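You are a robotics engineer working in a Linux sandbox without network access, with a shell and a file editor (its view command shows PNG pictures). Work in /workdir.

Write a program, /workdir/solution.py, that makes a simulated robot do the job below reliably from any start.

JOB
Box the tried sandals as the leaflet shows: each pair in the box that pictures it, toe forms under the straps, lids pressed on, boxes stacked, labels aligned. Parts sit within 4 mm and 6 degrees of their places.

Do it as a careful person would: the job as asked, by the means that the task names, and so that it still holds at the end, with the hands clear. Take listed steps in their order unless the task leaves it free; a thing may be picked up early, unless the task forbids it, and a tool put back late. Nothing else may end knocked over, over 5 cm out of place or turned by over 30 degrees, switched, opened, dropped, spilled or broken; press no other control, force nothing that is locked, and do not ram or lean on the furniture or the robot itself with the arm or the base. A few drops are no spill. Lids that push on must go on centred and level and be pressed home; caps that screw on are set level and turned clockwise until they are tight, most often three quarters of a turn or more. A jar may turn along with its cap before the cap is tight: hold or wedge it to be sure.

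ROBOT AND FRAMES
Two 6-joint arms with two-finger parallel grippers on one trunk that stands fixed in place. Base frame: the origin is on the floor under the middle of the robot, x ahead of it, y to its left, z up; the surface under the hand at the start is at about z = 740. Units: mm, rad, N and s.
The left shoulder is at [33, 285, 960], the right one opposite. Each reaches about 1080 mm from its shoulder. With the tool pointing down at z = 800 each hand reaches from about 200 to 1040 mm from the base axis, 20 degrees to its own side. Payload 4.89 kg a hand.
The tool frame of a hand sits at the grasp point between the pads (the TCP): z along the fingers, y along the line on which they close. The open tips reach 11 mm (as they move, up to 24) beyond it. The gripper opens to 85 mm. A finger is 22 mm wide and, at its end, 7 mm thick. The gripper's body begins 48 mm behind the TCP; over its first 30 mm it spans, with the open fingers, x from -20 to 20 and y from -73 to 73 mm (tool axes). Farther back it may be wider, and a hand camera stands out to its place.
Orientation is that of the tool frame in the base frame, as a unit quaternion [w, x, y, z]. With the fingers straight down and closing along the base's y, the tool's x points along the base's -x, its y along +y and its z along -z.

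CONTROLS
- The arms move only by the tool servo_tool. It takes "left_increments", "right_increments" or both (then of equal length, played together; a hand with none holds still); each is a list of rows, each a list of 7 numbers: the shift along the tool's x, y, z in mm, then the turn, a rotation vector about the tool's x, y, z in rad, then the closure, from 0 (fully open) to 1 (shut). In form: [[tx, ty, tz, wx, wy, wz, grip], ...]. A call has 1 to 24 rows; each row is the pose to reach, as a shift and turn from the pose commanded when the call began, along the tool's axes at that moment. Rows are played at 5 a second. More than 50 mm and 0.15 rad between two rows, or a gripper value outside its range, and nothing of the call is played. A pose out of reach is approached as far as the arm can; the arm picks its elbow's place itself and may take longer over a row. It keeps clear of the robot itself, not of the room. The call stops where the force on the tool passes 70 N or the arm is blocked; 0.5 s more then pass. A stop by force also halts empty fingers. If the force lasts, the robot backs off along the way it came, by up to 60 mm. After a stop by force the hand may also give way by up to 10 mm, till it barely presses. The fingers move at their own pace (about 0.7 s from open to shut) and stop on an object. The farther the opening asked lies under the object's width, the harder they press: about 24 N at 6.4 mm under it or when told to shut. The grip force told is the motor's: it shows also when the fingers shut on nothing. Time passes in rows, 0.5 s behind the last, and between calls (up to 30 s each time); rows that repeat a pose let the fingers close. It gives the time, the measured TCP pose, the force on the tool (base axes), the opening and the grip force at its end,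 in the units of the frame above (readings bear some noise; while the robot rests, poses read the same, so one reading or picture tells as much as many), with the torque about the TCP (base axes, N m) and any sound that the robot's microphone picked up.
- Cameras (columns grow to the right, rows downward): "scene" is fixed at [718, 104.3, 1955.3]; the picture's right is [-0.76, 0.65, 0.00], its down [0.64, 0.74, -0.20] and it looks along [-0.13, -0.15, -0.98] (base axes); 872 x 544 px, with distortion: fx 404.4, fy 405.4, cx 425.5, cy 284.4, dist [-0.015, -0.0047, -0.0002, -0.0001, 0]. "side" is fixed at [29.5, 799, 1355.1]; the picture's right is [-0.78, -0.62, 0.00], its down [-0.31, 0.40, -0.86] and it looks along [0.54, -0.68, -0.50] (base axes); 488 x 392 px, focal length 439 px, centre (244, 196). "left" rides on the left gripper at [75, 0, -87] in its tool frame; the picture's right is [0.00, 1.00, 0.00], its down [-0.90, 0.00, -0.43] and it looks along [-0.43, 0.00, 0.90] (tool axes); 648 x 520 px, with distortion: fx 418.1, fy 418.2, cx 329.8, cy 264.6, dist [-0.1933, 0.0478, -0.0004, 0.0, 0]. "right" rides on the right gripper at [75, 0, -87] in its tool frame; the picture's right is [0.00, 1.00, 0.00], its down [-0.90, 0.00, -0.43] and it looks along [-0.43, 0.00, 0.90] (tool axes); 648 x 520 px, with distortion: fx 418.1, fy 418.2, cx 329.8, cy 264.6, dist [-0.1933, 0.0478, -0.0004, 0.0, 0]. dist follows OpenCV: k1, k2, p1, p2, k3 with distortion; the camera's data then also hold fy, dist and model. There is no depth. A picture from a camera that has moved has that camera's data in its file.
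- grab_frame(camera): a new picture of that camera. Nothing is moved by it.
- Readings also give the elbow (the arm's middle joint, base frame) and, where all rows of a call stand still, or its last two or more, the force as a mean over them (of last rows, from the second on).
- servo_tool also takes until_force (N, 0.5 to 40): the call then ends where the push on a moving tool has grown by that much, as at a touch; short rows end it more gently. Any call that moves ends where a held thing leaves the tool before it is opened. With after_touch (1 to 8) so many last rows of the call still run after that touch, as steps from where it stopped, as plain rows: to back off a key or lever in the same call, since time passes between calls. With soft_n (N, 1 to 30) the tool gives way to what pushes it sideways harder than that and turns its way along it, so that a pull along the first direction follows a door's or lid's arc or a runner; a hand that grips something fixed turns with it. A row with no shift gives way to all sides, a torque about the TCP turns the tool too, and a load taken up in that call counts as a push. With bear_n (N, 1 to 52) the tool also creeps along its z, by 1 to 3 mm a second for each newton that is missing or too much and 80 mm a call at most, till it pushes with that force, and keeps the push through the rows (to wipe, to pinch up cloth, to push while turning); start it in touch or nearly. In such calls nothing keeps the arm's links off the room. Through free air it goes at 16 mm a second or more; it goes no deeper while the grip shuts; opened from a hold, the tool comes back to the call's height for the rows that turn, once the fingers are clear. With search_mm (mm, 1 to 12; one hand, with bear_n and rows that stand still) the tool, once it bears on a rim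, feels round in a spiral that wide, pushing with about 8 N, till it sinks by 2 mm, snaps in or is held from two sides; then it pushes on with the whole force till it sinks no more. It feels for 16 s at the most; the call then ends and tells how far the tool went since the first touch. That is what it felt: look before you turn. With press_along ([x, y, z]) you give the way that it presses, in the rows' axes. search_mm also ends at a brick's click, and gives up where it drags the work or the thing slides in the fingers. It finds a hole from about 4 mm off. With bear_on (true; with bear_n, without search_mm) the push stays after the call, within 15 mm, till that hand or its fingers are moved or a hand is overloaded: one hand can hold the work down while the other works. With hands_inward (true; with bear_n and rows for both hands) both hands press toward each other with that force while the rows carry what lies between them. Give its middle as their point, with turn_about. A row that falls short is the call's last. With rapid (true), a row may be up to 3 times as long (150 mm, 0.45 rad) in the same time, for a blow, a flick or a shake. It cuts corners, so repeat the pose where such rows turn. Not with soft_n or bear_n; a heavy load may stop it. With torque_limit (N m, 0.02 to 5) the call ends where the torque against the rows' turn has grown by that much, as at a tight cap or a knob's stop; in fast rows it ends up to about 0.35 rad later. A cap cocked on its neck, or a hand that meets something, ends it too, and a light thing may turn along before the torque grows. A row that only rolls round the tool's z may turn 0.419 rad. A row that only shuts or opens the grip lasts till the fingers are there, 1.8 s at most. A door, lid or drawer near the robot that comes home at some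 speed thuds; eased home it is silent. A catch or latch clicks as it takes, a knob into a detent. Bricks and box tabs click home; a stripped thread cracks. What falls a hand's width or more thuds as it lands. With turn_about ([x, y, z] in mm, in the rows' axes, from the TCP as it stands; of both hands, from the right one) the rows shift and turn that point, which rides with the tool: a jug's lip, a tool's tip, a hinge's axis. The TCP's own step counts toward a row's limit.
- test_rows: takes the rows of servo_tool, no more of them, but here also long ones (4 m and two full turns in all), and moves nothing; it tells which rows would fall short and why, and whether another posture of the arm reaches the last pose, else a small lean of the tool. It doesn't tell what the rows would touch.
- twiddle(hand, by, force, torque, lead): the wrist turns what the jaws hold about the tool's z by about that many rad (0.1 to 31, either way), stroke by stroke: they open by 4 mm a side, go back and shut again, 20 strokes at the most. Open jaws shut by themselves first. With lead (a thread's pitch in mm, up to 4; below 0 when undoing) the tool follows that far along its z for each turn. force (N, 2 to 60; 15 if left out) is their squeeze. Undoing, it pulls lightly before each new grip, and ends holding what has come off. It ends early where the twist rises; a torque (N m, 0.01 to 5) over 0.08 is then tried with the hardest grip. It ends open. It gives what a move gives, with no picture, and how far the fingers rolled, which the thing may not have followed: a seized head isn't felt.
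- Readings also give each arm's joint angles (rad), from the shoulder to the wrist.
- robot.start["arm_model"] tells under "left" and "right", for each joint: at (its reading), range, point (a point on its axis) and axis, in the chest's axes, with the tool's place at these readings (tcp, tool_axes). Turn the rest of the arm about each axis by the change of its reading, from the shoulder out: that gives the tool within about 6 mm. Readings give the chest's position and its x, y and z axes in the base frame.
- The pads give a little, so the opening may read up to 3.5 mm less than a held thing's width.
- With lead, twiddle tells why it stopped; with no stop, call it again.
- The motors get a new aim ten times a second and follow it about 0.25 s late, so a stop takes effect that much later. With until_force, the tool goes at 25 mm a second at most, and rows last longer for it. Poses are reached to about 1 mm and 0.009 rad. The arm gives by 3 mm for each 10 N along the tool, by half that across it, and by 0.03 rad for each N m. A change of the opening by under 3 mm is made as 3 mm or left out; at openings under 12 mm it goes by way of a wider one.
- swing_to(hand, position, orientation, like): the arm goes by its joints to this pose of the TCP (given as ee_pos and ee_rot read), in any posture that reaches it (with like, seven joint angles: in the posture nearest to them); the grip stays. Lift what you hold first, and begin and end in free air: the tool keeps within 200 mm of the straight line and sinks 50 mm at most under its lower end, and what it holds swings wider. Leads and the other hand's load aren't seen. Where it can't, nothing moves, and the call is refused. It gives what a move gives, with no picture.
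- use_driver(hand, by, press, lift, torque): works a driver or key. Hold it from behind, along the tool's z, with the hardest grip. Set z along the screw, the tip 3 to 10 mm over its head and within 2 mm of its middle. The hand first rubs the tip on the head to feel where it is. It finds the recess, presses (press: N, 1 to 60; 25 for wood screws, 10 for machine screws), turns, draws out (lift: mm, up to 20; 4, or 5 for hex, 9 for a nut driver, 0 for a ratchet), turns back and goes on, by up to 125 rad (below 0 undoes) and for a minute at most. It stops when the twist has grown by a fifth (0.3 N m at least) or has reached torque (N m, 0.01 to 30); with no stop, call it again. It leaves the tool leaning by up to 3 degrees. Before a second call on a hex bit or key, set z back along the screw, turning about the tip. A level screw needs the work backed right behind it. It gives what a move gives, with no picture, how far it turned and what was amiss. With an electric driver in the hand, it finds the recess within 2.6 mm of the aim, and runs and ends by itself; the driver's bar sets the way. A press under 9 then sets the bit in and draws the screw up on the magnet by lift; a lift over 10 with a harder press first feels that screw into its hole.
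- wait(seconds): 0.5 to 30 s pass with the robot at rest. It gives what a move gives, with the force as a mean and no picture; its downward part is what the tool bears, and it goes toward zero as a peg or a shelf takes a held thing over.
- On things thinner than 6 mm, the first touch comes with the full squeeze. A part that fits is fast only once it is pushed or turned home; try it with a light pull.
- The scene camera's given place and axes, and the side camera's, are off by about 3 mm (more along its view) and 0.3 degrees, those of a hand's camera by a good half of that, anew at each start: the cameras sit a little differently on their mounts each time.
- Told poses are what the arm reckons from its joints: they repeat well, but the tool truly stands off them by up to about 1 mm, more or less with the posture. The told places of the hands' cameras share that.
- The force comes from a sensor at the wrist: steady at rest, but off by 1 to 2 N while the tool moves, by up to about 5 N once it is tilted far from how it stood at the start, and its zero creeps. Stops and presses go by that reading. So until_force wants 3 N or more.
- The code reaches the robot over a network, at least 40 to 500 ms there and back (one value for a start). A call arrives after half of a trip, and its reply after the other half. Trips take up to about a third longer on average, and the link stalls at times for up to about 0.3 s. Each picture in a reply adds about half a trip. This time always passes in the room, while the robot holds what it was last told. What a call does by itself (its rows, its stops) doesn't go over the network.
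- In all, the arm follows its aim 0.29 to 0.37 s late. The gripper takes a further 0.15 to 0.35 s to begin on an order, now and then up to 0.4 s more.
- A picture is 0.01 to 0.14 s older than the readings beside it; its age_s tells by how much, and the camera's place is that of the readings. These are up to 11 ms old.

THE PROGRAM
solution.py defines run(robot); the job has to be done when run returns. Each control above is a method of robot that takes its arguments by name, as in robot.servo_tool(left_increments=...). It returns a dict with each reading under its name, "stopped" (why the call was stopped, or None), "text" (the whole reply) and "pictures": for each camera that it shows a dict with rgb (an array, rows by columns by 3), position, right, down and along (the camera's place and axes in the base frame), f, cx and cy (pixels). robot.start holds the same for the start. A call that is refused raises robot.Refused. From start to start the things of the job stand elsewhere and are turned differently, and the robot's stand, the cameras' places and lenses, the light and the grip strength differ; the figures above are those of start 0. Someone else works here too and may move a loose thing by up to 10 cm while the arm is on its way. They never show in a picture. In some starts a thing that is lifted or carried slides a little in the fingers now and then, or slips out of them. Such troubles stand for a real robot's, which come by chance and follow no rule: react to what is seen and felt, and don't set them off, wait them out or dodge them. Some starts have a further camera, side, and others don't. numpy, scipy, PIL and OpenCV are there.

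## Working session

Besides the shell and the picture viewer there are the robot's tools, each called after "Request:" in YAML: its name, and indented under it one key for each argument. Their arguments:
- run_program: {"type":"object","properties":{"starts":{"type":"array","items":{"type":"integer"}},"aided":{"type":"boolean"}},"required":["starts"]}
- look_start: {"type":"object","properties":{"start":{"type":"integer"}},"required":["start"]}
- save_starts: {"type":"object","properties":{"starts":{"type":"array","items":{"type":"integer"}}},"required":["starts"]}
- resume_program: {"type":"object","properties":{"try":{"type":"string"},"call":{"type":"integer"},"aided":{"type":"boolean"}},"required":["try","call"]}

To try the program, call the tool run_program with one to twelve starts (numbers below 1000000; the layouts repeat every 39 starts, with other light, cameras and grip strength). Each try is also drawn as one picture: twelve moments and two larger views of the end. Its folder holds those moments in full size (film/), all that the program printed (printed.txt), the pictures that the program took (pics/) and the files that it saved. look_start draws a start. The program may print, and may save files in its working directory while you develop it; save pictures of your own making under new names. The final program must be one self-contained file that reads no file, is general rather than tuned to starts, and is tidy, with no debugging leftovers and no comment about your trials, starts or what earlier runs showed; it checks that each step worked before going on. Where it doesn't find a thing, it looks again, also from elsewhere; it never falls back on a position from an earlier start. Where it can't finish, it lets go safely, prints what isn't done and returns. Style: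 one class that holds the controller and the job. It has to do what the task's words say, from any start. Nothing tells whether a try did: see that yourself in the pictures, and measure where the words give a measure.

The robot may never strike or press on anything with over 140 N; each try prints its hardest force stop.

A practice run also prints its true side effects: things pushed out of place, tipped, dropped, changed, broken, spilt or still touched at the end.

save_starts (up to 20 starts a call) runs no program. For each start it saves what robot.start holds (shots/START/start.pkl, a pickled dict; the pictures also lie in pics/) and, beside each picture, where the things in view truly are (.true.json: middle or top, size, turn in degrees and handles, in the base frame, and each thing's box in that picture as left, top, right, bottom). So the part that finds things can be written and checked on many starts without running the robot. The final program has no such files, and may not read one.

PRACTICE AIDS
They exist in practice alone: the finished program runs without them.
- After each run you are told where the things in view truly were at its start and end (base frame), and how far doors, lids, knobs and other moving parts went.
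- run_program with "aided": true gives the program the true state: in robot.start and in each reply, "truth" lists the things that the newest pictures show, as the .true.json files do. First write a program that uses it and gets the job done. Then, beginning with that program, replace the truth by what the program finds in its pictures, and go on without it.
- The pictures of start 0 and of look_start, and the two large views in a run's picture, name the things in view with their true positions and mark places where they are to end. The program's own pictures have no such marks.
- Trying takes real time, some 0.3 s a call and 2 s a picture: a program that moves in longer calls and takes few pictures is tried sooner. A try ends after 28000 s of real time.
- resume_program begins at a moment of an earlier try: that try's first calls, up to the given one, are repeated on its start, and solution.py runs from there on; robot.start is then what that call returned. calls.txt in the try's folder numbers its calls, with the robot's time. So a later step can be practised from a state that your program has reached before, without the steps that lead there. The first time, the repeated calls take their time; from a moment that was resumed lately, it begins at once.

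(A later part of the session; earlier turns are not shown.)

View /workdir/tmp/a.png

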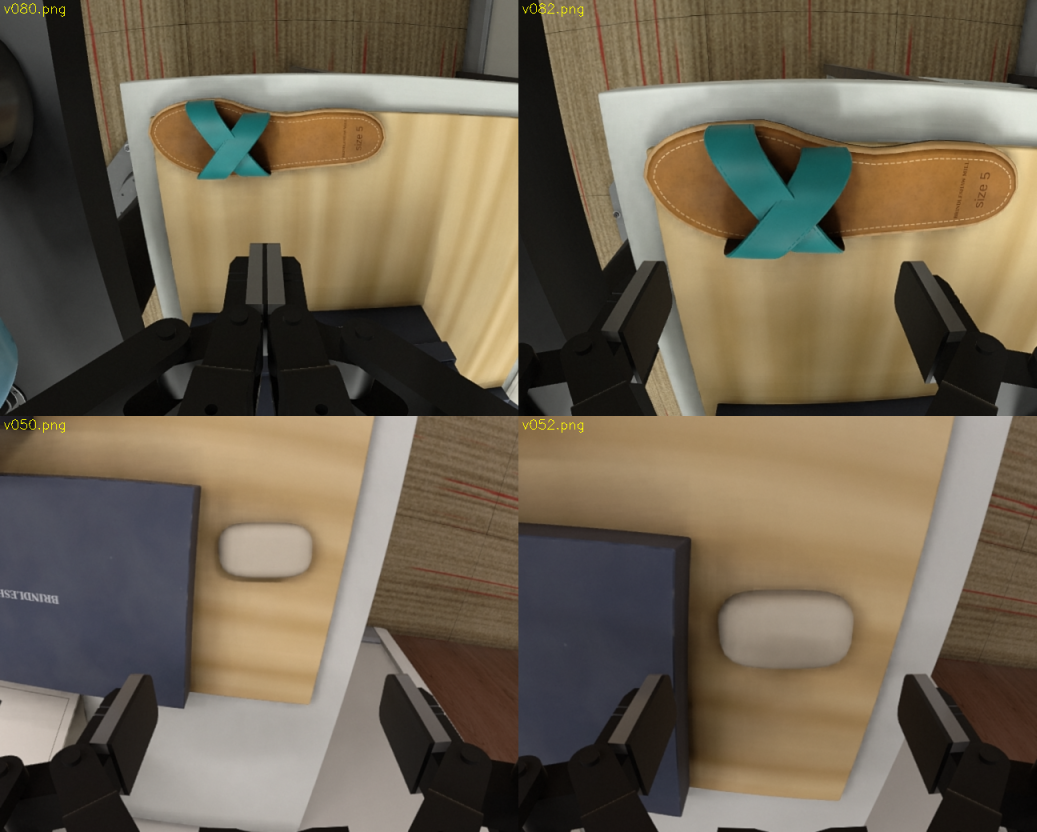

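```bash
cd /workdir && wc -l sol.py && sed -n 1,420p sol.py
```

```text
1081 sol.py
"""Boxes two pairs of sandals with their toe forms, closes the boxes and stacks them.

A pose is (x, y, z, yaw, pitch, roll) in mm and degrees, of the middle of a thing's underside.
A box's x points away from its label, a sandal's toward its toe, a lid's and a toe form's along their length.
"""
import re
from contextlib import suppress
from types import SimpleNamespace

import cv2
import numpy as np
from scipy.interpolate import CubicSpline
from scipy.spatial.transform import Rotation

HANDS = ('left', 'right')
SIDE = {'left': 1, 'right': -1}
DOWN = np.diag([-1.0, 1.0, -1.0])
CAMERA = np.array([75.0, 0.0, -87.0])

BOARD = 749.0
BOX_FLOOR, BOX_HEIGHT, LID_SEAT, LID_HEIGHT = 4.0, 96.0, 70.0, 28.0
FORM_START, FORM_ENTERED, FORM_HOME = -58.5, 13.0, 23.5
FORM_OVERHANGING, FORM_OUTWARD = -8.7, 1.6
SANDAL_BERTH = 6.0
LEAN, WALL_LEAN = 10.0, 17.0

# How far a fit may stray from its guess, in each part of the pose.
FREE = (15, 15, 12, 10, 10, 10)
LEVEL = (15, 15, 0.01, 10, 0.01, 0.01)


def vec(*values):
    return np.array(values, float)


def unit(vector):
    return vector / np.linalg.norm(vector)


def turn(yaw=0.0, pitch=0.0, roll=0.0):
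    return Rotation.from_euler('ZYX', [yaw, pitch, roll], degrees=True).as_matrix()


def frame(point, axes):
    return np.append(point, Rotation.from_matrix(axes).as_euler('ZYX', degrees=True))


def world(pose, points):
    return np.asarray(points, float) @ turn(*pose[3:]).T + pose[:3]


def compose(parent, pose):
    return frame(world(parent, pose[:3]), turn(*parent[3:]) @ turn(*pose[3:]))


def relative(parent, pose):
    axes = turn(*parent[3:]).T
    return frame(axes @ (pose[:3] - parent[:3]), axes @ turn(*pose[3:]))


def facing(shape, pose, yaw):
    """The pose, turned by half where the shape looks the same that way and its x then lies nearer to the yaw."""
    flip = shape.period == 180 and abs(wrap(pose[3] - yaw)) > 90
    return compose(pose, vec(0, 0, 0, 180 * flip, 0, 0))


def tilt(pose):
    return np.degrees(np.arccos(min(turn(*pose[3:])[2, 2], 1)))


def best_of(fits):
    return max(fits, key=lambda fit: fit[1])


def apart(first, second):
    return np.linalg.norm(first[:2] - second[:2])


def wrap(angle, period=360.0):
    return (angle + period / 2) % period - period / 2


def ramp(values, low, high):
    return np.clip((values - low) / (high - low), 0, 1)


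def rectangle(length, width, z):
    return vec((1, 1, 1), (-1, 1, 1), (-1, -1, 1), (1, -1, 1)) * (length / 2, width / 2, z)


def oval(length, width, z):
    angles = np.linspace(0, 2 * np.pi, 48, endpoint=False)
    circle = np.column_stack([np.cos(angles), np.sin(angles), 0 * angles])
    return np.sign(circle) * np.abs(circle) ** 0.6 * (length / 2, width / 2, 0) + (0, 0, z)


def footbed(x):
    return np.interp(x, (-55, 20), (15.4, 11.7))


def on_footbed(x, y, yaw):
    """The pose of a toe form in its sandal's frame."""
    heel, toe = footbed(x - 25), footbed(x + 25)
    return vec(x, y, (heel + toe) / 2 + 0.4, yaw, np.degrees((heel - toe) / 50), 0)


def tip_length(opening):
    return np.sqrt(57.5 ** 2 - (opening / 2 - 5.5) ** 2) - 33


# Shares from 0 to 1, by log(red / green), log(blue / green) and log(green), all taken against the boxes' grey.
COLOURS = {
    'navy': lambda u, v, g: (np.maximum(ramp(v, 0.05, 0.12), ramp(-g, 0.9, 1.3) * ramp(v, -0.16, -0.08))
                             * ramp(u, -0.4, -0.25) * ramp(-u, -0.25, -0.15)),
    'grey': lambda u, v, g: ramp(-np.abs(u / 2 - v - 0.03), -0.2, -0.14) * ramp(g, -1.5, -1.1),
    'beige': lambda u, v, g: ramp(u / 2 - v, 0.03, 0.06) * ramp(v - u / 2, -0.24, -0.16) * ramp(g, -1.1, -0.7),
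    'sole': lambda u, v, g: ramp(u, 0.22, 0.32) * ramp(-v - u, -0.1, 0.05),
    'coral': lambda u, v, g: ramp(u, 0.35, 0.5) * ramp(u + v, 0.1, 0.3),
    'teal': lambda u, v, g: ramp(-u, 0.2, 0.35),
}


def colour(name, tone):
    return COLOURS[name](*np.moveaxis(tone, -1, 0))


def sandal_shape(strap, foot):
    """The shape of the left (foot 1) or right (foot -1) sandal of a pair, built round its stitch line."""
    knots = vec((-110.9, 6.0), (-83.5, 20.2), (-66.8, 21.5), (-14.9, 26.7), (2.4, 29.2), (36.6, 32.8), (69.6, 29.3),
                (85.0, 23.2), (110.9, -12.5), (94.3, -26.9), (52.9, -31.9), (44.9, -32.0), (29.0, -27.3),
                (-23.1, -16.0), (-49.5, -19.3), (-83.1, -19.7), (-91.1, -19.2), (-110.3, -7.5), (-110.9, 6.0))
    run = np.append(0, np.cumsum(np.linalg.norm(np.diff(knots, axis=0), axis=1)))
    spline = CubicSpline(run, knots * (1 if strap == 'coral' else 230 / 239), bc_type='periodic')
    marks = np.linspace(0, run[-1], 120, endpoint=False)

    def outline(margin):
        x, y = (spline(marks) + margin * spline(marks, 1)[:, ::-1] * (-1, 1)).T
        return np.column_stack([x, y * foot, footbed(x)])

    if strap == 'coral':
        crown, grasp = rectangle(56, 40, 45) + (35, 0, 0), vec(35.5, 0, 49, 90 + 4 * foot, 0, 0)
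        soft, width = 70.3, 62.8
    else:
        crown, grasp = oval(22, 22, 47) + (32, 0, 0), vec(31, 3 * foot, 49, 90 - 1.2 * foot, 0, 0)
        soft, width = 43.2, 38.4
    return SimpleNamespace(
        name=f"{strap} {'left' if foot > 0 else 'right'} sandal", foot=foot, period=360, proof=0.42,
        rough=('footbed', outline(4.5)), fine=('stitch', outline(0)), grasp=grasp, width=width, squeeze=width - 8, opening=85,
        soft=soft, play=(1, 6, 4, 3, 1.5, 5), least_slide=0.7, swings=(0, -7, -14, -21, -28, 7), sag=35,
        layers=[('sole', 0.4, outline(-1), 0), ('sole', -0.3, outline(13), 2), (strap, 0.3, crown, 0)])


def variant(shape, **changes):
    return SimpleNamespace(**{**vars(shape), **changes})


def squashed(shape, width):
    """The shape as it looks in the fingers, which shorten a soft thing."""
    if not shape.soft:
        return shape
    middle, scale = vec(shape.grasp[0], 0, 0), vec(width / shape.soft, 1, 1)
    rough, fine = ((cue, middle + (points - middle) * scale) for cue, points in (shape.rough, shape.fine))
    return variant(shape, rough=rough, fine=fine)


def plain_shape(name, cue, rings, **more):
    outline = (cue, np.vstack(rings))
    return SimpleNamespace(name=name, period=180, rough=outline, fine=outline, **more)


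# A shape's layers are (colour, weight, outline, stroke or 0 to fill); proof is the share of its outline a fit must find.
BOX = plain_shape('box', 'lining', [rectangle(295.4, 169.2, 82)], proof=0.6,
                  grasp=vec(0, -86, 70, 0, 0, 0), width=3, squeeze=0, opening=26, soft=None, play=(6, 3, 6, 2, 5, 5), least_slide=2.5, swings=(0,), sag=20,
                  layers=[('navy', 0.3, rectangle(298, 172, 96), 1), ('grey', 0.5, rectangle(268, 146, 96), 3),
                          ('grey', -0.2, rectangle(298, 172, 96), 1)])
WALLS = plain_shape('box', 'outside', [rectangle(299, 173.4, 0), rectangle(299, 173.4, BOX_HEIGHT)])
LID = plain_shape('lid', 'outside', [rectangle(306.4, 180.4, 0), rectangle(306.4, 180.4, LID_HEIGHT)], proof=0.65,
                  layers=[('navy', 0.3, rectangle(296, 170, 28), 0), ('navy', 0.4, rectangle(296, 170, 28), 2),
                          ('navy', -0.3, rectangle(326, 200, 28), 2)])
CLOSED = variant(LID, name='closed box', proof=0.45)
FORM = plain_shape('toe form', 'form',
                   [oval(70 - inset, 41.3 - inset, z) for inset, z in ((0, 2.5), (0, 7), (4.5, 14), (7.5, 17), (15, 18))],
                   proof=0.6, grasp=vec(0, 0, 17.5, 90, 0, 0), width=68.3, squeeze=64, opening=83, soft=69, play=(0.3, 6, 3, 1, 0.5, 1), least_slide=2.5, swings=(0,), sag=0,
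                   layers=[('beige', 0.55, oval(60, 31, 13), 0), ('beige', -0.45, oval(86, 57, 13), 2)])
TUCKED_FORM = plain_shape('toe form', 'shaded', [FORM.fine[1]])


class Packer:
    """Controls the robot and does the job."""

    def __init__(self, robot):
        self.robot = robot
        self.state = robot.start
        self.aim = {hand: self.tool(hand) for hand in HANDS}
        self.opening = {hand: 85.3 for hand in HANDS}
        self.mount = {hand: np.zeros(6) for hand in HANDS}
        self.white = {hand: vec(0.04, -0.07, 5.0) for hand in HANDS}
        self.ceiling = BOARD + BOX_HEIGHT + 2
        self.coral = self.lagoon = None
        self.overview = []
        self.settled = []
        self.base = {}
        self.load = None
        self.lid_route = []
        self.lid_fast = False

    # Arms

    def tool(self, hand):
        w, x, y, z = self.state[hand + '_ee_rot']
        return vec(*self.state[hand + '_ee_pos']), Rotation.from_quat([x, y, z, w]).as_matrix()

    def force(self, hand):
        return vec(*self.state[hand + '_force'])

    @staticmethod
    def heading(hand, point):
        """The tool's yaw at which the wrist is in the middle of its range."""
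        x, y = point[0] - 60, point[1] - 420 * SIDE[hand]
        return np.degrees(np.arctan2(y, x) + SIDE[hand] * np.arcsin(133 / max(np.hypot(x, y), 140)))

    def reachable(self, hand, point, axes=DOWN):
        """The point, drawn toward the arm's base as far as the reach demands."""
        point = vec(*point)
        while True:
            x, y, z = point - 242 * axes[:, 2] - (60, 420 * SIDE[hand], 960)
            if np.hypot(np.sqrt(max(x * x + y * y - 133 ** 2, 100 ** 2)) - 100, z) < 800:
                return point
            point -= turn(self.heading(hand, point)) @ vec(4, 0, 0)

    def line(self, hand, start, goal, step=40.0, count=1):
        """Tool poses from start to goal, turning the way round that the wrist allows."""
        ends = [frame(point, axes @ DOWN) for point, axes in (start, goal)]
        for end in ends:
            end[3] = self.heading(hand, end) + wrap(end[3] - self.heading(hand, end))
        change = ends[1] - ends[0]
        count = int(np.ceil(max(count, np.linalg.norm(change[:3]) / step, np.linalg.norm(change[3:]) / 7.5)))
        poses = [ends[0] + change * k / count for k in range(1, count + 1)]
        return [(pose[:3], turn(*pose[3:]) @ DOWN) for pose in poses]

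    def row(self, hand, shift, rotation):
        axes = self.aim[hand][1]
        closure = np.clip(1 - self.opening[hand] / 85.3, 0, 1)
        return [float(value) for value in (*axes.T @ shift, *axes.T @ rotation, closure)]

    def servo(self, rows, **options):
        try:
            self.state = self.robot.servo_tool(**{hand + '_increments': rows[hand] for hand in rows}, **options)
        except self.robot.Refused as refusal:
            raise RuntimeError(f'a move was refused: {refusal}') from refusal
        for sound in re.findall(r'\b(snap|pop)\b', self.state['text']):
            self.lid_fast = sound == 'snap'
        for hand in rows:
            point, axes = self.tool(hand)
            force = self.force(hand)
            self.aim[hand] = point - vec(0.15, 0.15, 0.3) * force * (np.abs(force) > 3), axes
        if self.state['stopped'] and 'until_force' not in options:
            raise RuntimeError(self.state['stopped'])

    def play(self, paths, **options):
        """Follows a path with each hand named; tells whether a touch ended it early."""
        length = max(map(len, paths.values()))
        size = int(np.ceil(length / np.ceil(length / 24)))
        for first in range(0, length, size):
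            parts = {hand: path[first:first + size] for hand, path in paths.items()}
            self.servo({hand: [self.row(hand, point - self.aim[hand][0],
                                        Rotation.from_matrix(axes @ self.aim[hand][1].T).as_rotvec())
                               for point, axes in part] for hand, part in parts.items()}, **options)
            if self.state['stopped']:
                return True
        return False

    def move(self, goals, step=40.0, **options):
        count = max(len(self.line(hand, self.aim[hand], goal, step)) for hand, goal in goals.items())
        paths = {hand: self.line(hand, self.aim[hand], goal, step, count) for hand, goal in goals.items()}
        return self.play({hand: path + path[-1:] for hand, path in paths.items()}, **options)

    def travel(self, goals, hanging=25.0):
        """Goes up, across and down, so that what hangs under the tool passes over everything."""
        def lifted(hand, point, axes):
            height = self.ceiling + hanging + 18
            return (self.reachable(hand, (*point[:2], height), axes) if point[2] < height else point), axes

        routes = {hand: [self.aim[hand], lifted(hand, *self.aim[hand]), lifted(hand, *goal), goal] for hand, goal in goals.items()}
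        step = 30.0 if self.load else 45.0
        paths = {hand: [] for hand in goals}
        for leg in range(3):
            count = max(len(self.line(hand, *route[leg:leg + 2], step)) for hand, route in routes.items())
            for hand, route in routes.items():
                paths[hand] += self.line(hand, *route[leg:leg + 2], step, count)
        self.play({hand: path + path[-1:] * 3 for hand, path in paths.items()})

    def set_opening(self, hands, opening):
        for hand in hands:
            self.opening[hand] = opening
        self.play({hand: [self.aim[hand]] * 3 for hand in hands})

    def park(self, *hands):
        goals = {hand: (vec(330, 560 * SIDE[hand], 1080), DOWN) for hand in hands}
        goals = {hand: goal for hand, goal in goals.items() if np.linalg.norm(self.aim[hand][0] - goal[0]) > 10}
        if goals:
            self.travel(goals)

    # Pictures

    def picture(self, hand):
        """A hand camera's picture as logarithmic tones, with the fingers blanked out."""
        shot = self.robot.grab_frame(camera=hand)['pictures'][hand]
        left, _, right = np.linalg.svd(vec(shot['right'], shot['down'], shot['along']))
        red, green, blue = np.log(cv2.GaussianBlur(shot['rgb'].astype(np.float32), (0, 0), 0.7) + 4).transpose(2, 0, 1)
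        view = SimpleNamespace(hand=hand, origin=vec(*shot['position']), axes=left @ right,
                               focal=vec(shot['f'], shot.get('fy', shot['f'])), centre=vec(shot['cx'], shot['cy']),
                               lens=shot.get('dist', [0] * 5), tone=np.dstack([red - green, blue - green, green]))
        point, axes = self.tool(hand)
        gap, tip = self.state[hand + '_width'] / 2, tip_length(self.state[hand + '_width'])
        pad = (gap - 2, tip + 2), (gap + 9, tip + 2), (gap - 2, tip - 42), (gap + 14, tip - 42)
        link = (gap - 2, tip - 40), (gap + 22, tip - 40), (66, -66), (gap / 2, -66)
        hidden = np.zeros(green.shape, np.uint8)
        for side in (1, -1):
            for half, section in ((12, pad), (14, link)):
                corners = vec(*[(x, side * y, z) for x in (-half, half) for y, z in section])
                pixels = np.clip(self.project(view, point + corners @ axes.T), -3000, 3000)
                cv2.fillConvexPoly(hidden, cv2.convexHull(pixels.astype(np.int32)), 1)
        view.tone[hidden > 0] = np.nan
        return view

    def look_from(self, hand, camera, yaw):
        self.park(*(other for other in HANDS if other != hand))
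        axes = turn(yaw) @ DOWN
        point = camera - axes @ CAMERA
        point[2] = max(point[2], self.ceiling + 43)
        self.travel({hand: (self.reachable(hand, point), axes)})
        return self.picture(hand)

    def look_at(self, hand, point, distance, yaw):
        distance = max(distance, self.ceiling + 130 - point[2])
        return self.look_from(hand, point[:3] + turn(yaw) @ vec(-0.22, 0, 1) * distance, yaw)

    def rays(self, view, points):
        local = world(self.mount[view.hand], (points - view.origin) @ view.axes.T)
        return local[..., :2] / np.maximum(local[..., 2:], 1)

    def project(self, view, points):
        rays = self.rays(view, points)
        k1, k2, p1, p2, k3 = view.lens
        square = np.minimum((rays ** 2).sum(-1, keepdims=True), 2.0)
        bent = rays * (1 + square * (k1 + square * (k2 + square * k3)) + 2 * rays @ vec([p2], [p1])) + square * (p2, p1)
        return bent * view.focal + view.centre

    def sample(self, view, pixels):
        maps = pixels.reshape(len(pixels), -1, 2).astype(np.float32)
        tone = cv2.remap(view.tone, maps, None, cv2.INTER_LINEAR, borderValue=(np.nan,) * 3)
        return tone.reshape(*pixels.shape[:-1], 3) - self.white[view.hand]

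    def patch(self, view, pose, half_length, half_width, z):
        """The tones that a picture shows on a level rectangle in a thing's frame."""
        x, y = np.meshgrid(np.arange(-half_length, half_length, 4), np.arange(-half_width, half_width, 4))
        return self.sample(view, self.project(view, world(pose, np.dstack([x, y, 0 * x + z]))))

    @staticmethod
    def evidence(cue, tone):
        """Strength of a cue along profiles that run outward across an outline; 1 is just enough."""
        def at(shift):
            return tone[:, 4 + shift:tone.shape[1] - 4 + shift]

        lighter = (np.exp(at(1)[..., 2]) - np.exp(at(-1)[..., 2])) / 0.06
        if cue == 'outside':
            warmer = np.maximum((at(1) - at(-1)) @ vec(0.5, -1, 0) / 0.12, 0) ** 0.3
            return np.maximum(lighter, warmer) * colour('navy', at(-2)) * (1 - colour('navy', at(3)))
        if cue == 'lining':
            return -lighter * colour('navy', at(2)) * (1 - colour('navy', at(-3)))
        if cue == 'stitch':
            inner, middle, outer = (np.exp(at(shift) @ vec(0, 1, 1)) for shift in (-2, 0, 2))
            return (2 * middle / (inner + outer) - 1) / 0.06 * colour('sole', at(-4)) * colour('sole', (at(3) + at(4)) / 2)
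        uncovered = 1 - np.maximum(colour('coral', at(4)), colour('teal', at(4)))
        if cue == 'footbed':
            return (at(-1) - at(1))[..., 0] / 0.05 * colour('sole', at(-3)) * (1 - colour('sole', at(4))) * uncovered
        if cue == 'shaded':
            bare = 1 - np.maximum.reduce([colour(name, at(-4)) for name in ('sole', 'coral', 'teal')])
            return (at(-1) - at(1)) @ vec(0, 1, 1) / 0.1 * bare * uncovered
        step = (at(1) + at(2) - at(-1) - at(-2)) @ vec(0.25, -0.5, 0)
        warmth = at(-4) @ vec(0.5, -1, 0)
        inside = ramp(warmth, 0.03, 0.06) * np.where(step > 0, ramp(-warmth, -0.32, -0.25), ramp(-warmth, -0.2, -0.15))
        return np.abs(step) / 0.035 * inside * (1 - colour('beige', at(4))) * uncovered

    def trace(self, view, cue, corners, pose, reach):
        """Points of an outline that a picture shows, their normals and pixels there, and how many were in view."""
        rays = self.rays(view, world(pose, corners)).astype(np.float32)
        order = cv2.convexHull(rays, returnPoints=False)[:, 0] if cue in ('outside', 'form', 'shaded') else np.arange(len(rays))
        sense = np.sign(cv2.contourArea(rays[order], oriented=True))
        order = np.append(order, order[0])
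        run = np.append(0, np.cumsum(np.linalg.norm(np.diff(rays[order], axis=0), axis=1)))
        marks = np.linspace(0, run[-1], int(np.clip(run[-1] / 0.012, 50, 900)), endpoint=False)
        points, ahead = (np.column_stack([np.interp(marks + lead, run, axis) for axis in corners[order].T]) for lead in (0, 0.001))
        pixels = self.project(view, world(pose, points))
        along = self.project(view, world(pose, ahead)) - pixels
        along /= np.linalg.norm(along, axis=1, keepdims=True) + 1e-9
        normals = along[:, ::-1] * (sense, -sense)
        offsets = np.arange(-reach - 5, reach + 6)
        grid = (pixels[:, None, None] + offsets[:, None, None] * normals[:, None, None]
                + np.arange(-3, 4)[:, None] * along[:, None, None])
        strength = self.evidence(cue, self.sample(view, grid).mean(2))
        in_view = np.isfinite(strength[:, reach + 1]).sum()
        strength = np.nan_to_num(strength)
        inner = strength[:, 1:-1]
        peaks = np.where((inner > 1) & (inner >= strength[:, :-2]) & (inner >= strength[:, 2:]), inner, 0)
        best = 1 + np.argmax(np.sqrt(peaks) / (1 + (offsets[5:-5] / reach) ** 2), axis=1)
        before, peak, after = (strength[np.arange(len(best)), best + k] for k in (-1, 0, 1))
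        shift = best - reach - 1 + (after - before) / np.maximum(4 * peak - 2 * before - 2 * after, 1e-6)
        found = peaks.any(1)
        return points[found], normals[found], (pixels + shift[:, None] * normals)[found], in_view

    def fit(self, shape, guess, views, slack, calibrate=False):
        """The pose that lays a shape's outline on the pictures, and the least share of it that one of them bears out."""
        hand = views[0].hand
        start = np.append(np.zeros(6), self.mount[hand] if calibrate else [])
        stiffness = np.diag(1 / vec(*slack, 2, 2, 2, 0.25, 0.25, 0.25)[:len(start)] ** 2)

        def errors(values):
            if calibrate:
```

```bash
cd /workdir && sed -n 420,760p sol.py
```

```text
            if calibrate:
                self.mount[hand] = values[6:]
            pose = compose(guess, values[:6])
            return [((self.project(view, world(pose, points)) - seen) * normals).sum(1)
                    for view, points, normals, seen, _ in matches]

        values = start
        for reach in (20, 14, 9, 6, 4, 3, 3):
            outline = shape.rough if reach > 10 else shape.fine
            matches = [(view, *self.trace(view, *outline, compose(guess, values[:6]), reach)) for view in views]
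            for scale in (reach / 3, reach / 6):
                error, *nudged = (np.concatenate(errors(values + 0.01 * nudge)) for nudge in np.eye(len(values) + 1)[:, 1:])
                slopes = (np.array(nudged) - error) / 0.01
                weighted = slopes * 0.25 / (1 + (error / scale) ** 2)
                values = values - np.linalg.solve(weighted @ slopes.T + stiffness, weighted @ error + stiffness @ (values - start))
        shares = [np.sum(np.abs(error) < 1.2) / max(match[-1], 30) for error, match in zip(errors(values), matches)]
        return compose(guess, values[:6]), min(shares)

    def measure(self, shape, guess, views, floor, rigour=1.0):
        """The pose of a thing near a guess, made exact where it lies level on the floor given; None if it isn't there."""
        free, free_proof = self.fit(shape, guess, views, FREE)
        pose, proof = best_of(self.fit(shape, vec(*start[:2], floor, start[3], 0, 0), views, LEVEL) for start in (guess, free))
        doubt = 0.6 if shape is FORM and floor > BOARD + 10 else 0.8 if shape in (FORM, CLOSED) else 1
        if (tilt(free) > 2 or abs(free[2] - floor) > 3.5) and proof < doubt * free_proof:
            pose = free
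        return pose if max(proof, free_proof) > rigour * shape.proof else None

    def search(self, shape, views, centre, radius):
        """Level poses round a centre, at its height, where the pictures show a shape's colours; the best first."""
        cell = 3.0
        span = np.arange(-radius - 165, radius + 166, cell)
        ground = np.stack([*np.meshgrid(centre[0] + span, centre[1] + span), np.full((len(span),) * 2, centre[2])], -1)
        charts = []
        for name, _, corners, _ in shape.layers:
            points = ground + (0, 0, corners[:, 2].mean())
            total, weights = 0, 1e-4
            for view in views:
                share = colour(name, self.sample(view, self.project(view, points)))
                steep = ((view.origin[2] - points[..., 2]) / np.linalg.norm(view.origin - points, axis=-1)) ** 8
                total, weights = total + np.nan_to_num(2 * share - 1) * steep, weights + np.isfinite(share) * steep
            charts.append((total / weights).astype(np.float32))
        best, best_yaw = np.full(ground.shape[:2], -1.0), np.zeros(ground.shape[:2])
        for yaw in range(0, shape.period, 10 if shape is FORM else 5):
            score = 0
            for chart, (_, weight, corners, stroke) in zip(charts, shape.layers):
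                half = int(np.linalg.norm(corners[:, :2], axis=1).max() / cell) + 3
                stencil = np.zeros((2 * half + 1,) * 2, np.float32)
                drawn = [np.round(((corners @ turn(yaw).T)[:, :2] / cell + half) * 16).astype(np.int32)]
                if stroke:
                    cv2.polylines(stencil, drawn, True, 1, stroke, shift=4)
                else:
                    cv2.fillPoly(stencil, drawn, 1, shift=4)
                score = score + weight * cv2.filter2D(chart, -1, stencil / stencil.sum(), borderType=cv2.BORDER_CONSTANT)
            best_yaw[score > best] = yaw
            best = np.maximum(best, score)
        best[np.abs(ground - centre[:3]).max(-1) > radius] = -1
        poses, enough = [], max(0.3, 0.7 * best.max())
        while len(poses) < 6 and best.max() > enough:
            spot = np.unravel_index(best.argmax(), best.shape)
            poses.append(vec(*ground[spot], best_yaw[spot], 0, 0))
            best[np.linalg.norm(ground - ground[spot], axis=-1) < 0.9 * np.ptp(shape.fine[1][:, 1])] = -1
        return poses

    # Finding things

    def survey(self):
        self.overview = []
        for x, pitch in ((330, 0), (560, 0), (760, -6)):
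            self.travel({hand: (vec(x, 250 * SIDE[hand], 1110), turn(0, pitch) @ DOWN) for hand in HANDS})
            self.overview += [self.picture(hand) for hand in HANDS]

    @staticmethod
    def nearer_hand(pose):
        return 'left' if pose[1] > 0 else 'right'

    def grasp_for(self, hand, shape, pose):
        """The tool's pose in a thing's frame, the other way round where the wrist demands it."""
        grasp = shape.grasp.copy()
        if shape is BOX:
            grasp[1] *= np.sign(-SIDE[hand] * np.cos(np.radians(pose[3])))
        tool = compose(pose, grasp)
        if abs(wrap(tool[3] - self.heading(hand, tool))) > (165 if shape.period == 360 else 90):
            grasp[3] += 180
        return grasp

    def inspect(self, hand, shape, guess):
        """Looks at a thing from close by, and follows it if it lies elsewhere; gives its pose, or None, and the picture."""
        for _ in range(3):
            if shape in (BOX, LID, CLOSED):
                yaw = guess[3] + 90 + 180 * round((self.heading(hand, guess) - guess[3] - 90) / 180)
                view = self.look_at(hand, world(guess, (0, 0, BOX_HEIGHT if shape is BOX else LID_HEIGHT)), 275, yaw)
            else:
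                view = self.look_at(hand, guess, 250, guess[3] + self.grasp_for(hand, shape, guess)[3])
            pose = self.measure(shape, guess, [view], guess[2])
            if pose is None:
                poses = (self.measure(shape, start, [view], guess[2]) for start in self.search(shape, [view], guess, 130))
                pose = next((pose for pose in poses if pose is not None and not self.is_settled(shape, pose)), None)
            if pose is None:
                break
            moved, guess = apart(pose, guess), facing(shape, pose, guess[3])
            if moved < 20:
                return guess, view
        return None, view

    def is_settled(self, shape, pose):
        return any(kind is shape and apart(pose, place) < 35 for kind, place in self.settled)

    def forget(self, shape, pose):
        """Blanks a thing out of the overview."""
        for view in self.overview:
            pixels = np.clip(self.project(view, world(pose, shape.rough[1])), -3000, 3000)
            cv2.fillConvexPoly(view.tone, cv2.convexHull(pixels.astype(np.int32)), (np.nan,) * 3)

    def candidates(self, shape, guess, near, radius):
        """Places to look for a thing: where it should be, where the overview shows one, and so again after a new survey."""
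        if guess is not None:
            yield guess
        for fresh in (False, True):
            if fresh:
                self.survey()
            for level in (BOARD, self.ceiling - BOX_HEIGHT - 2, self.ceiling - 20)[:1 + 2 * fresh]:
                poses = self.search(shape, self.overview, vec(*near[:2], level), radius)
                yield from sorted((pose for pose in poses if not self.is_settled(shape, pose)), key=lambda pose: apart(pose, near))

    def find(self, shape, guess, near, hand=None, radius=700):
        """Gives the hand that saw a thing, its pose and the picture."""
        for place in self.candidates(shape, guess, near, radius):
            looker = hand if hand and apart(place, near) < 150 else self.nearer_hand(place)
            pose, view = self.inspect(looker, shape, place)
            if pose is not None:
                self.forget(shape, pose)
                return looker, facing(shape, pose, (near if guess is None else guess)[3]), view
        raise LookupError(f'no {shape.name} was found')

    def refresh(self, hand, thing):
        """Measures a box or a boxed sandal anew with this hand's camera."""
        thing.pose = self.find(thing.shape, thing.pose, thing.pose, hand, 130)[1]
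        return thing.pose

    def read_label(self, box):
        """Turns a box's frame to have the label at its back; tells how much more coral than teal the label shows."""
        hand = self.nearer_hand(box.pose)
        face = np.stack(np.meshgrid([-150], np.arange(-55, 56), np.arange(15, 70)), -1)[:, 0]
        for half_turn in (0, 180):
            pose = box.pose + (0, 0, 0, half_turn, 0, 0)
            camera = world(pose, (-235, 0, 260)) + (0, 70 * SIDE[hand], 0)
            view = self.look_from(hand, camera, pose[3])
            tone = self.sample(view, self.project(view, world(pose, face)))
            if np.nanmean(colour('navy', tone)) < 0.5:
                box.pose = pose
                return np.nanmean(colour('coral', tone) - colour('teal', tone))
        raise LookupError('no label was found on a box')

    def calibrate(self, hand, box):
        """Learns the camera's colour cast and how it sits on the hand, from views of the empty box."""
        views = []
        for distance, yaw in ((280, 90), (330, 0), (280, -90), (190, -90)):
            views.append(self.look_at(hand, world(box.pose, (0, 0, BOX_HEIGHT)), distance, box.pose[3] + yaw))
            box.pose, proof = self.fit(BOX, box.pose, views, LEVEL)
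        self.white[hand] += np.nanmedian(self.patch(views[0], box.pose, 100, 50, BOX_FLOOR), (0, 1))
        box.pose, proof = self.fit(BOX, box.pose, views, LEVEL, calibrate=True)
        if proof < 0.6:
            raise RuntimeError('the views of the box do not agree')

    def find_boxes(self):
        self.survey()
        for _ in range(2):
            x, y, _, yaw, _, _ = self.find(BOX, None, vec(450, 0, BOARD, 0, 0, 0))[1]
            self.settled.append((BOX, vec(x, y, BOARD, yaw, 0, 0)))
        boxes = [SimpleNamespace(shape=BOX, pose=pose) for _, pose in self.settled]
        self.settled.clear()
        self.lagoon, self.coral = sorted(boxes, key=self.read_label)
        for hand in HANDS:
            self.calibrate(hand, self.coral)

    # Handling with one hand

    @staticmethod
    def tool_at(pose, rise=0.0):
        return pose[:3] + (0, 0, rise), turn(*pose[3:]) @ DOWN

    def held_pose(self, hand, grasp):
        point, axes = self.tool(hand)
        return compose(frame(point, axes @ DOWN), relative(grasp, np.zeros(6)))

    def holding(self):
        width = self.state[self.load.hand + '_width']
        return abs(width - self.load.shape.width) < 7 and width > self.opening[self.load.hand] + 1.2

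    def pick(self, hand, shape, pose, view, home):
        """Takes a thing after a last look from just above it; home is where to put it back if it can't be placed."""
        self.opening[hand] = shape.opening
        grasp = self.grasp_for(hand, shape, pose)
        above = compose(pose, grasp)
        self.travel({hand: self.tool_at(vec(*above[:4], 0, 0), 55)})
        pose = self.measure(shape, pose, [view, self.picture(hand)], max(pose[2], BOARD), 0.5)
        if pose is None:
            raise RuntimeError(f'the {shape.name} has moved')
        tool = compose(pose, grasp)
        self.move({hand: self.tool_at(compose(tool, vec(0, 0, 45, 0, 0, 0)))})
        self.move({hand: self.tool_at(tool)}, step=5, until_force=6)
        if np.linalg.norm(self.tool(hand)[0] - tool[:3]) > 4:
            raise RuntimeError(f'something is in the way to the {shape.name}')
        self.set_opening([hand], shape.squeeze)
        point, axes = self.tool(hand)
        self.load = SimpleNamespace(hand=hand, shape=shape, home=home, bias=np.zeros(6), hanging=grasp[2] + 8 + shape.sag,
                                    grasp=relative(pose, frame(point, axes @ DOWN)))
        if shape in (FORM, BOX):
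            self.load.bias = self.load_offset()
        else:
            self.check_load()

    def load_offset(self):
        """How far off its expected pose the held thing appears in a picture; nought for a form or box that can't be made out."""
        load = self.load
        if not self.holding():
            raise RuntimeError(f'the {load.shape.name} is not in the fingers')
        view = self.picture(load.hand)
        shape = squashed(load.shape, self.state[load.hand + '_width'])
        expected = compose(self.held_pose(load.hand, load.grasp), load.bias)
        pivot = shape.grasp * (1, 1, 1, 0, 0, 0)
        starts = (compose(compose(expected, pivot + (0, 0, 0, 0, pitch, 0)), -pivot) for pitch in shape.swings)
        pose, proof = best_of(self.fit(shape, start, [view], shape.play) for start in starts)
        if proof < 0.3 and load.shape not in (FORM, BOX):
            raise RuntimeError(f'the {shape.name} is not seen in the fingers')
        return relative(expected, pose) * (proof > shape.proof)

    def check_load(self):
        """Makes up for a slide of the held thing in the fingers."""
        slide = self.load_offset()
        if max(np.linalg.norm(slide[:3]), np.linalg.norm(slide[3:])) > self.load.shape.least_slide:
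            self.load.grasp = relative(slide, self.load.grasp)

    def set_down(self, goal):
        """Carries the held thing to a goal, correcting for how it sits at each stage, and lets go of it there."""
        def over(rise, aside=0.0):
            return {hand: self.tool_at(compose(compose(goal, vec(0, aside, 0, 0, 0, 0)), load.grasp), rise)}

        load, hand = self.load, self.load.hand
        if load.shape is FORM and abs(wrap(load.grasp[3] - 90)) > 90:
            goal = compose(goal, vec(0, 0, 0, 180, 0, 0))
        hover, berth = self.ceiling + 22 - goal[2], 0 if load.shape in (FORM, BOX) else -SANDAL_BERTH
        self.travel(over(hover, berth), load.hanging)
        for _ in range(3):
            self.check_load()
            self.move(over(hover, berth))
            if not self.move(over(9, berth), step=5, until_force=5):
                break
            if load.shape is BOX:
                load.grasp[2] = self.tool(hand)[0][2] - goal[2]
                break
            point, axes = self.aim[hand]
            self.move({hand: (point + (0, 0, goal[2] + hover - self.held_pose(hand, load.grasp)[2]), axes)})
        else:
            raise RuntimeError(f'something is in the way of the {load.shape.name}')
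        self.check_load()
        self.move(over(5), step=3, until_force=6)
        self.move(over(-0.3), step=2, until_force=5)
        self.release()

    def release(self):
        load, self.load = self.load, None
        self.let_go(load.hand, min(load.shape.width + 18, load.shape.opening))

    def let_go(self, hand, opening):
        if opening != self.opening[hand]:
            self.set_opening([hand], opening)
        point, axes = self.aim[hand]
        self.move({hand: (point - 30 * axes[:, 2], axes)}, step=10)

    def put_back(self):
        """Returns what is still held to where it came from; tells where the thing was last held."""
        load, hand = self.load, self.load.hand
        tool = compose(load.home, load.grasp)
        if self.holding():
            try:
                self.travel({hand: self.tool_at(tool, 25 + load.shape.sag)}, load.hanging)
                self.move({hand: self.tool_at(tool)}, step=4, until_force=5)
            except RuntimeError:
                if self.holding() and self.tool(hand)[0][2] > tool[2] + 30:
                    raise
        last = self.held_pose(hand, load.grasp)
        self.release()
        return last

    def recover(self):
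        """Empties the hands and lifts them clear; tells where a thing that they had was last held."""
        last = self.return_lid() if self.lid_route else self.put_back() if self.load else None
        goals = {hand: ((*point[:2], max(point[2], self.ceiling + 45)), axes) for hand, (point, axes) in self.aim.items()}
        self.move({hand: (self.reachable(hand, *goal), goal[1]) for hand, goal in goals.items()})
        return last

    def install(self, shape, target, near, limits, guess=None):
        """Brings a thing to the goal that target(hand) measures, and takes it again until it is seen to lie there."""
        hand, home, allowance = None, None, np.zeros(6)
        for attempt in range(8):
            try:
                hand, pose, view = self.find(shape, guess, near, hand)
                guess, goal = pose, target(hand)
                error = relative(goal, pose)
                error[3] = wrap(error[3], 180 if shape is FORM else 360)
                miss = np.linalg.norm(error[[0, 1, 3]] / limits)
                if miss < 1 + attempt / 7 and abs(error[2]) < 3 and tilt(error) < 5:
                    return hand, pose
                allowance -= error * (0.5, 0.5, 0, 0.5, 0, 0) * (miss < 2.5)
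                if home is None or apart(pose, goal) > 150:
                    home = pose
                self.pick(hand, shape, pose, view, home)
                self.set_down(compose(goal, allowance))
                guess = goal
            except RuntimeError:
                lost = self.recover()
                if lost is not None:
                    guess = vec(*lost[:2], near[2] if apart(lost, near) < 90 else BOARD, lost[3], 0, 0)
        raise RuntimeError(f'the {shape.name} could not be put in its place')

    # Toe forms

    def form_in_sandal(self, hand, sandal):
        """Looks under the straps from the heel; gives the form's pose in the sandal's frame, or None."""
        self.opening[hand] = 85.3
        for camera in ((-115, 0, 200), (-95, 0, 215)):
            view = self.look_from(hand, world(sandal.pose, camera), sandal.pose[3])
            pose, proof = self.fit(sandal.shape, sandal.pose, [view], LEVEL)
            sandal.pose = pose if proof > 0.25 else self.refresh(hand, sandal)
            guesses = (compose(sandal.pose, on_footbed(x, sandal.form_place[1], 0)) for x in np.arange(FORM_HOME, -70, -13.5))
            form, proof = best_of(self.fit(TUCKED_FORM, guess, [view], (6, 2.5, 0.05, 2.5, 0.1, 0.1)) for guess in guesses)
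            if proof > 0.15:
                return relative(sandal.pose, form)
        return None

    def beside_wall(self, hand, sandal, form, tips, opening):
        """The tool's pose with its tips at a point of a form's frame, closing across the form and leaning off the box's wall."""
        pose = compose(compose(sandal.pose, form), vec(*tips, 0, 0, WALL_LEAN))
        flip = abs(wrap(pose[3] - self.heading(hand, pose))) > 90
        return self.tool_at(compose(pose, vec(0, 0, tip_length(opening), 180 * flip, 0, 0)))

    def descend(self, hand, point, axes):
        """Comes to a pose along the tool's own axis; tells whether it got there."""
        self.travel({hand: (point - 40 * axes[:, 2], axes)})
        self.move({hand: (point, axes)}, step=5, until_force=5)
```

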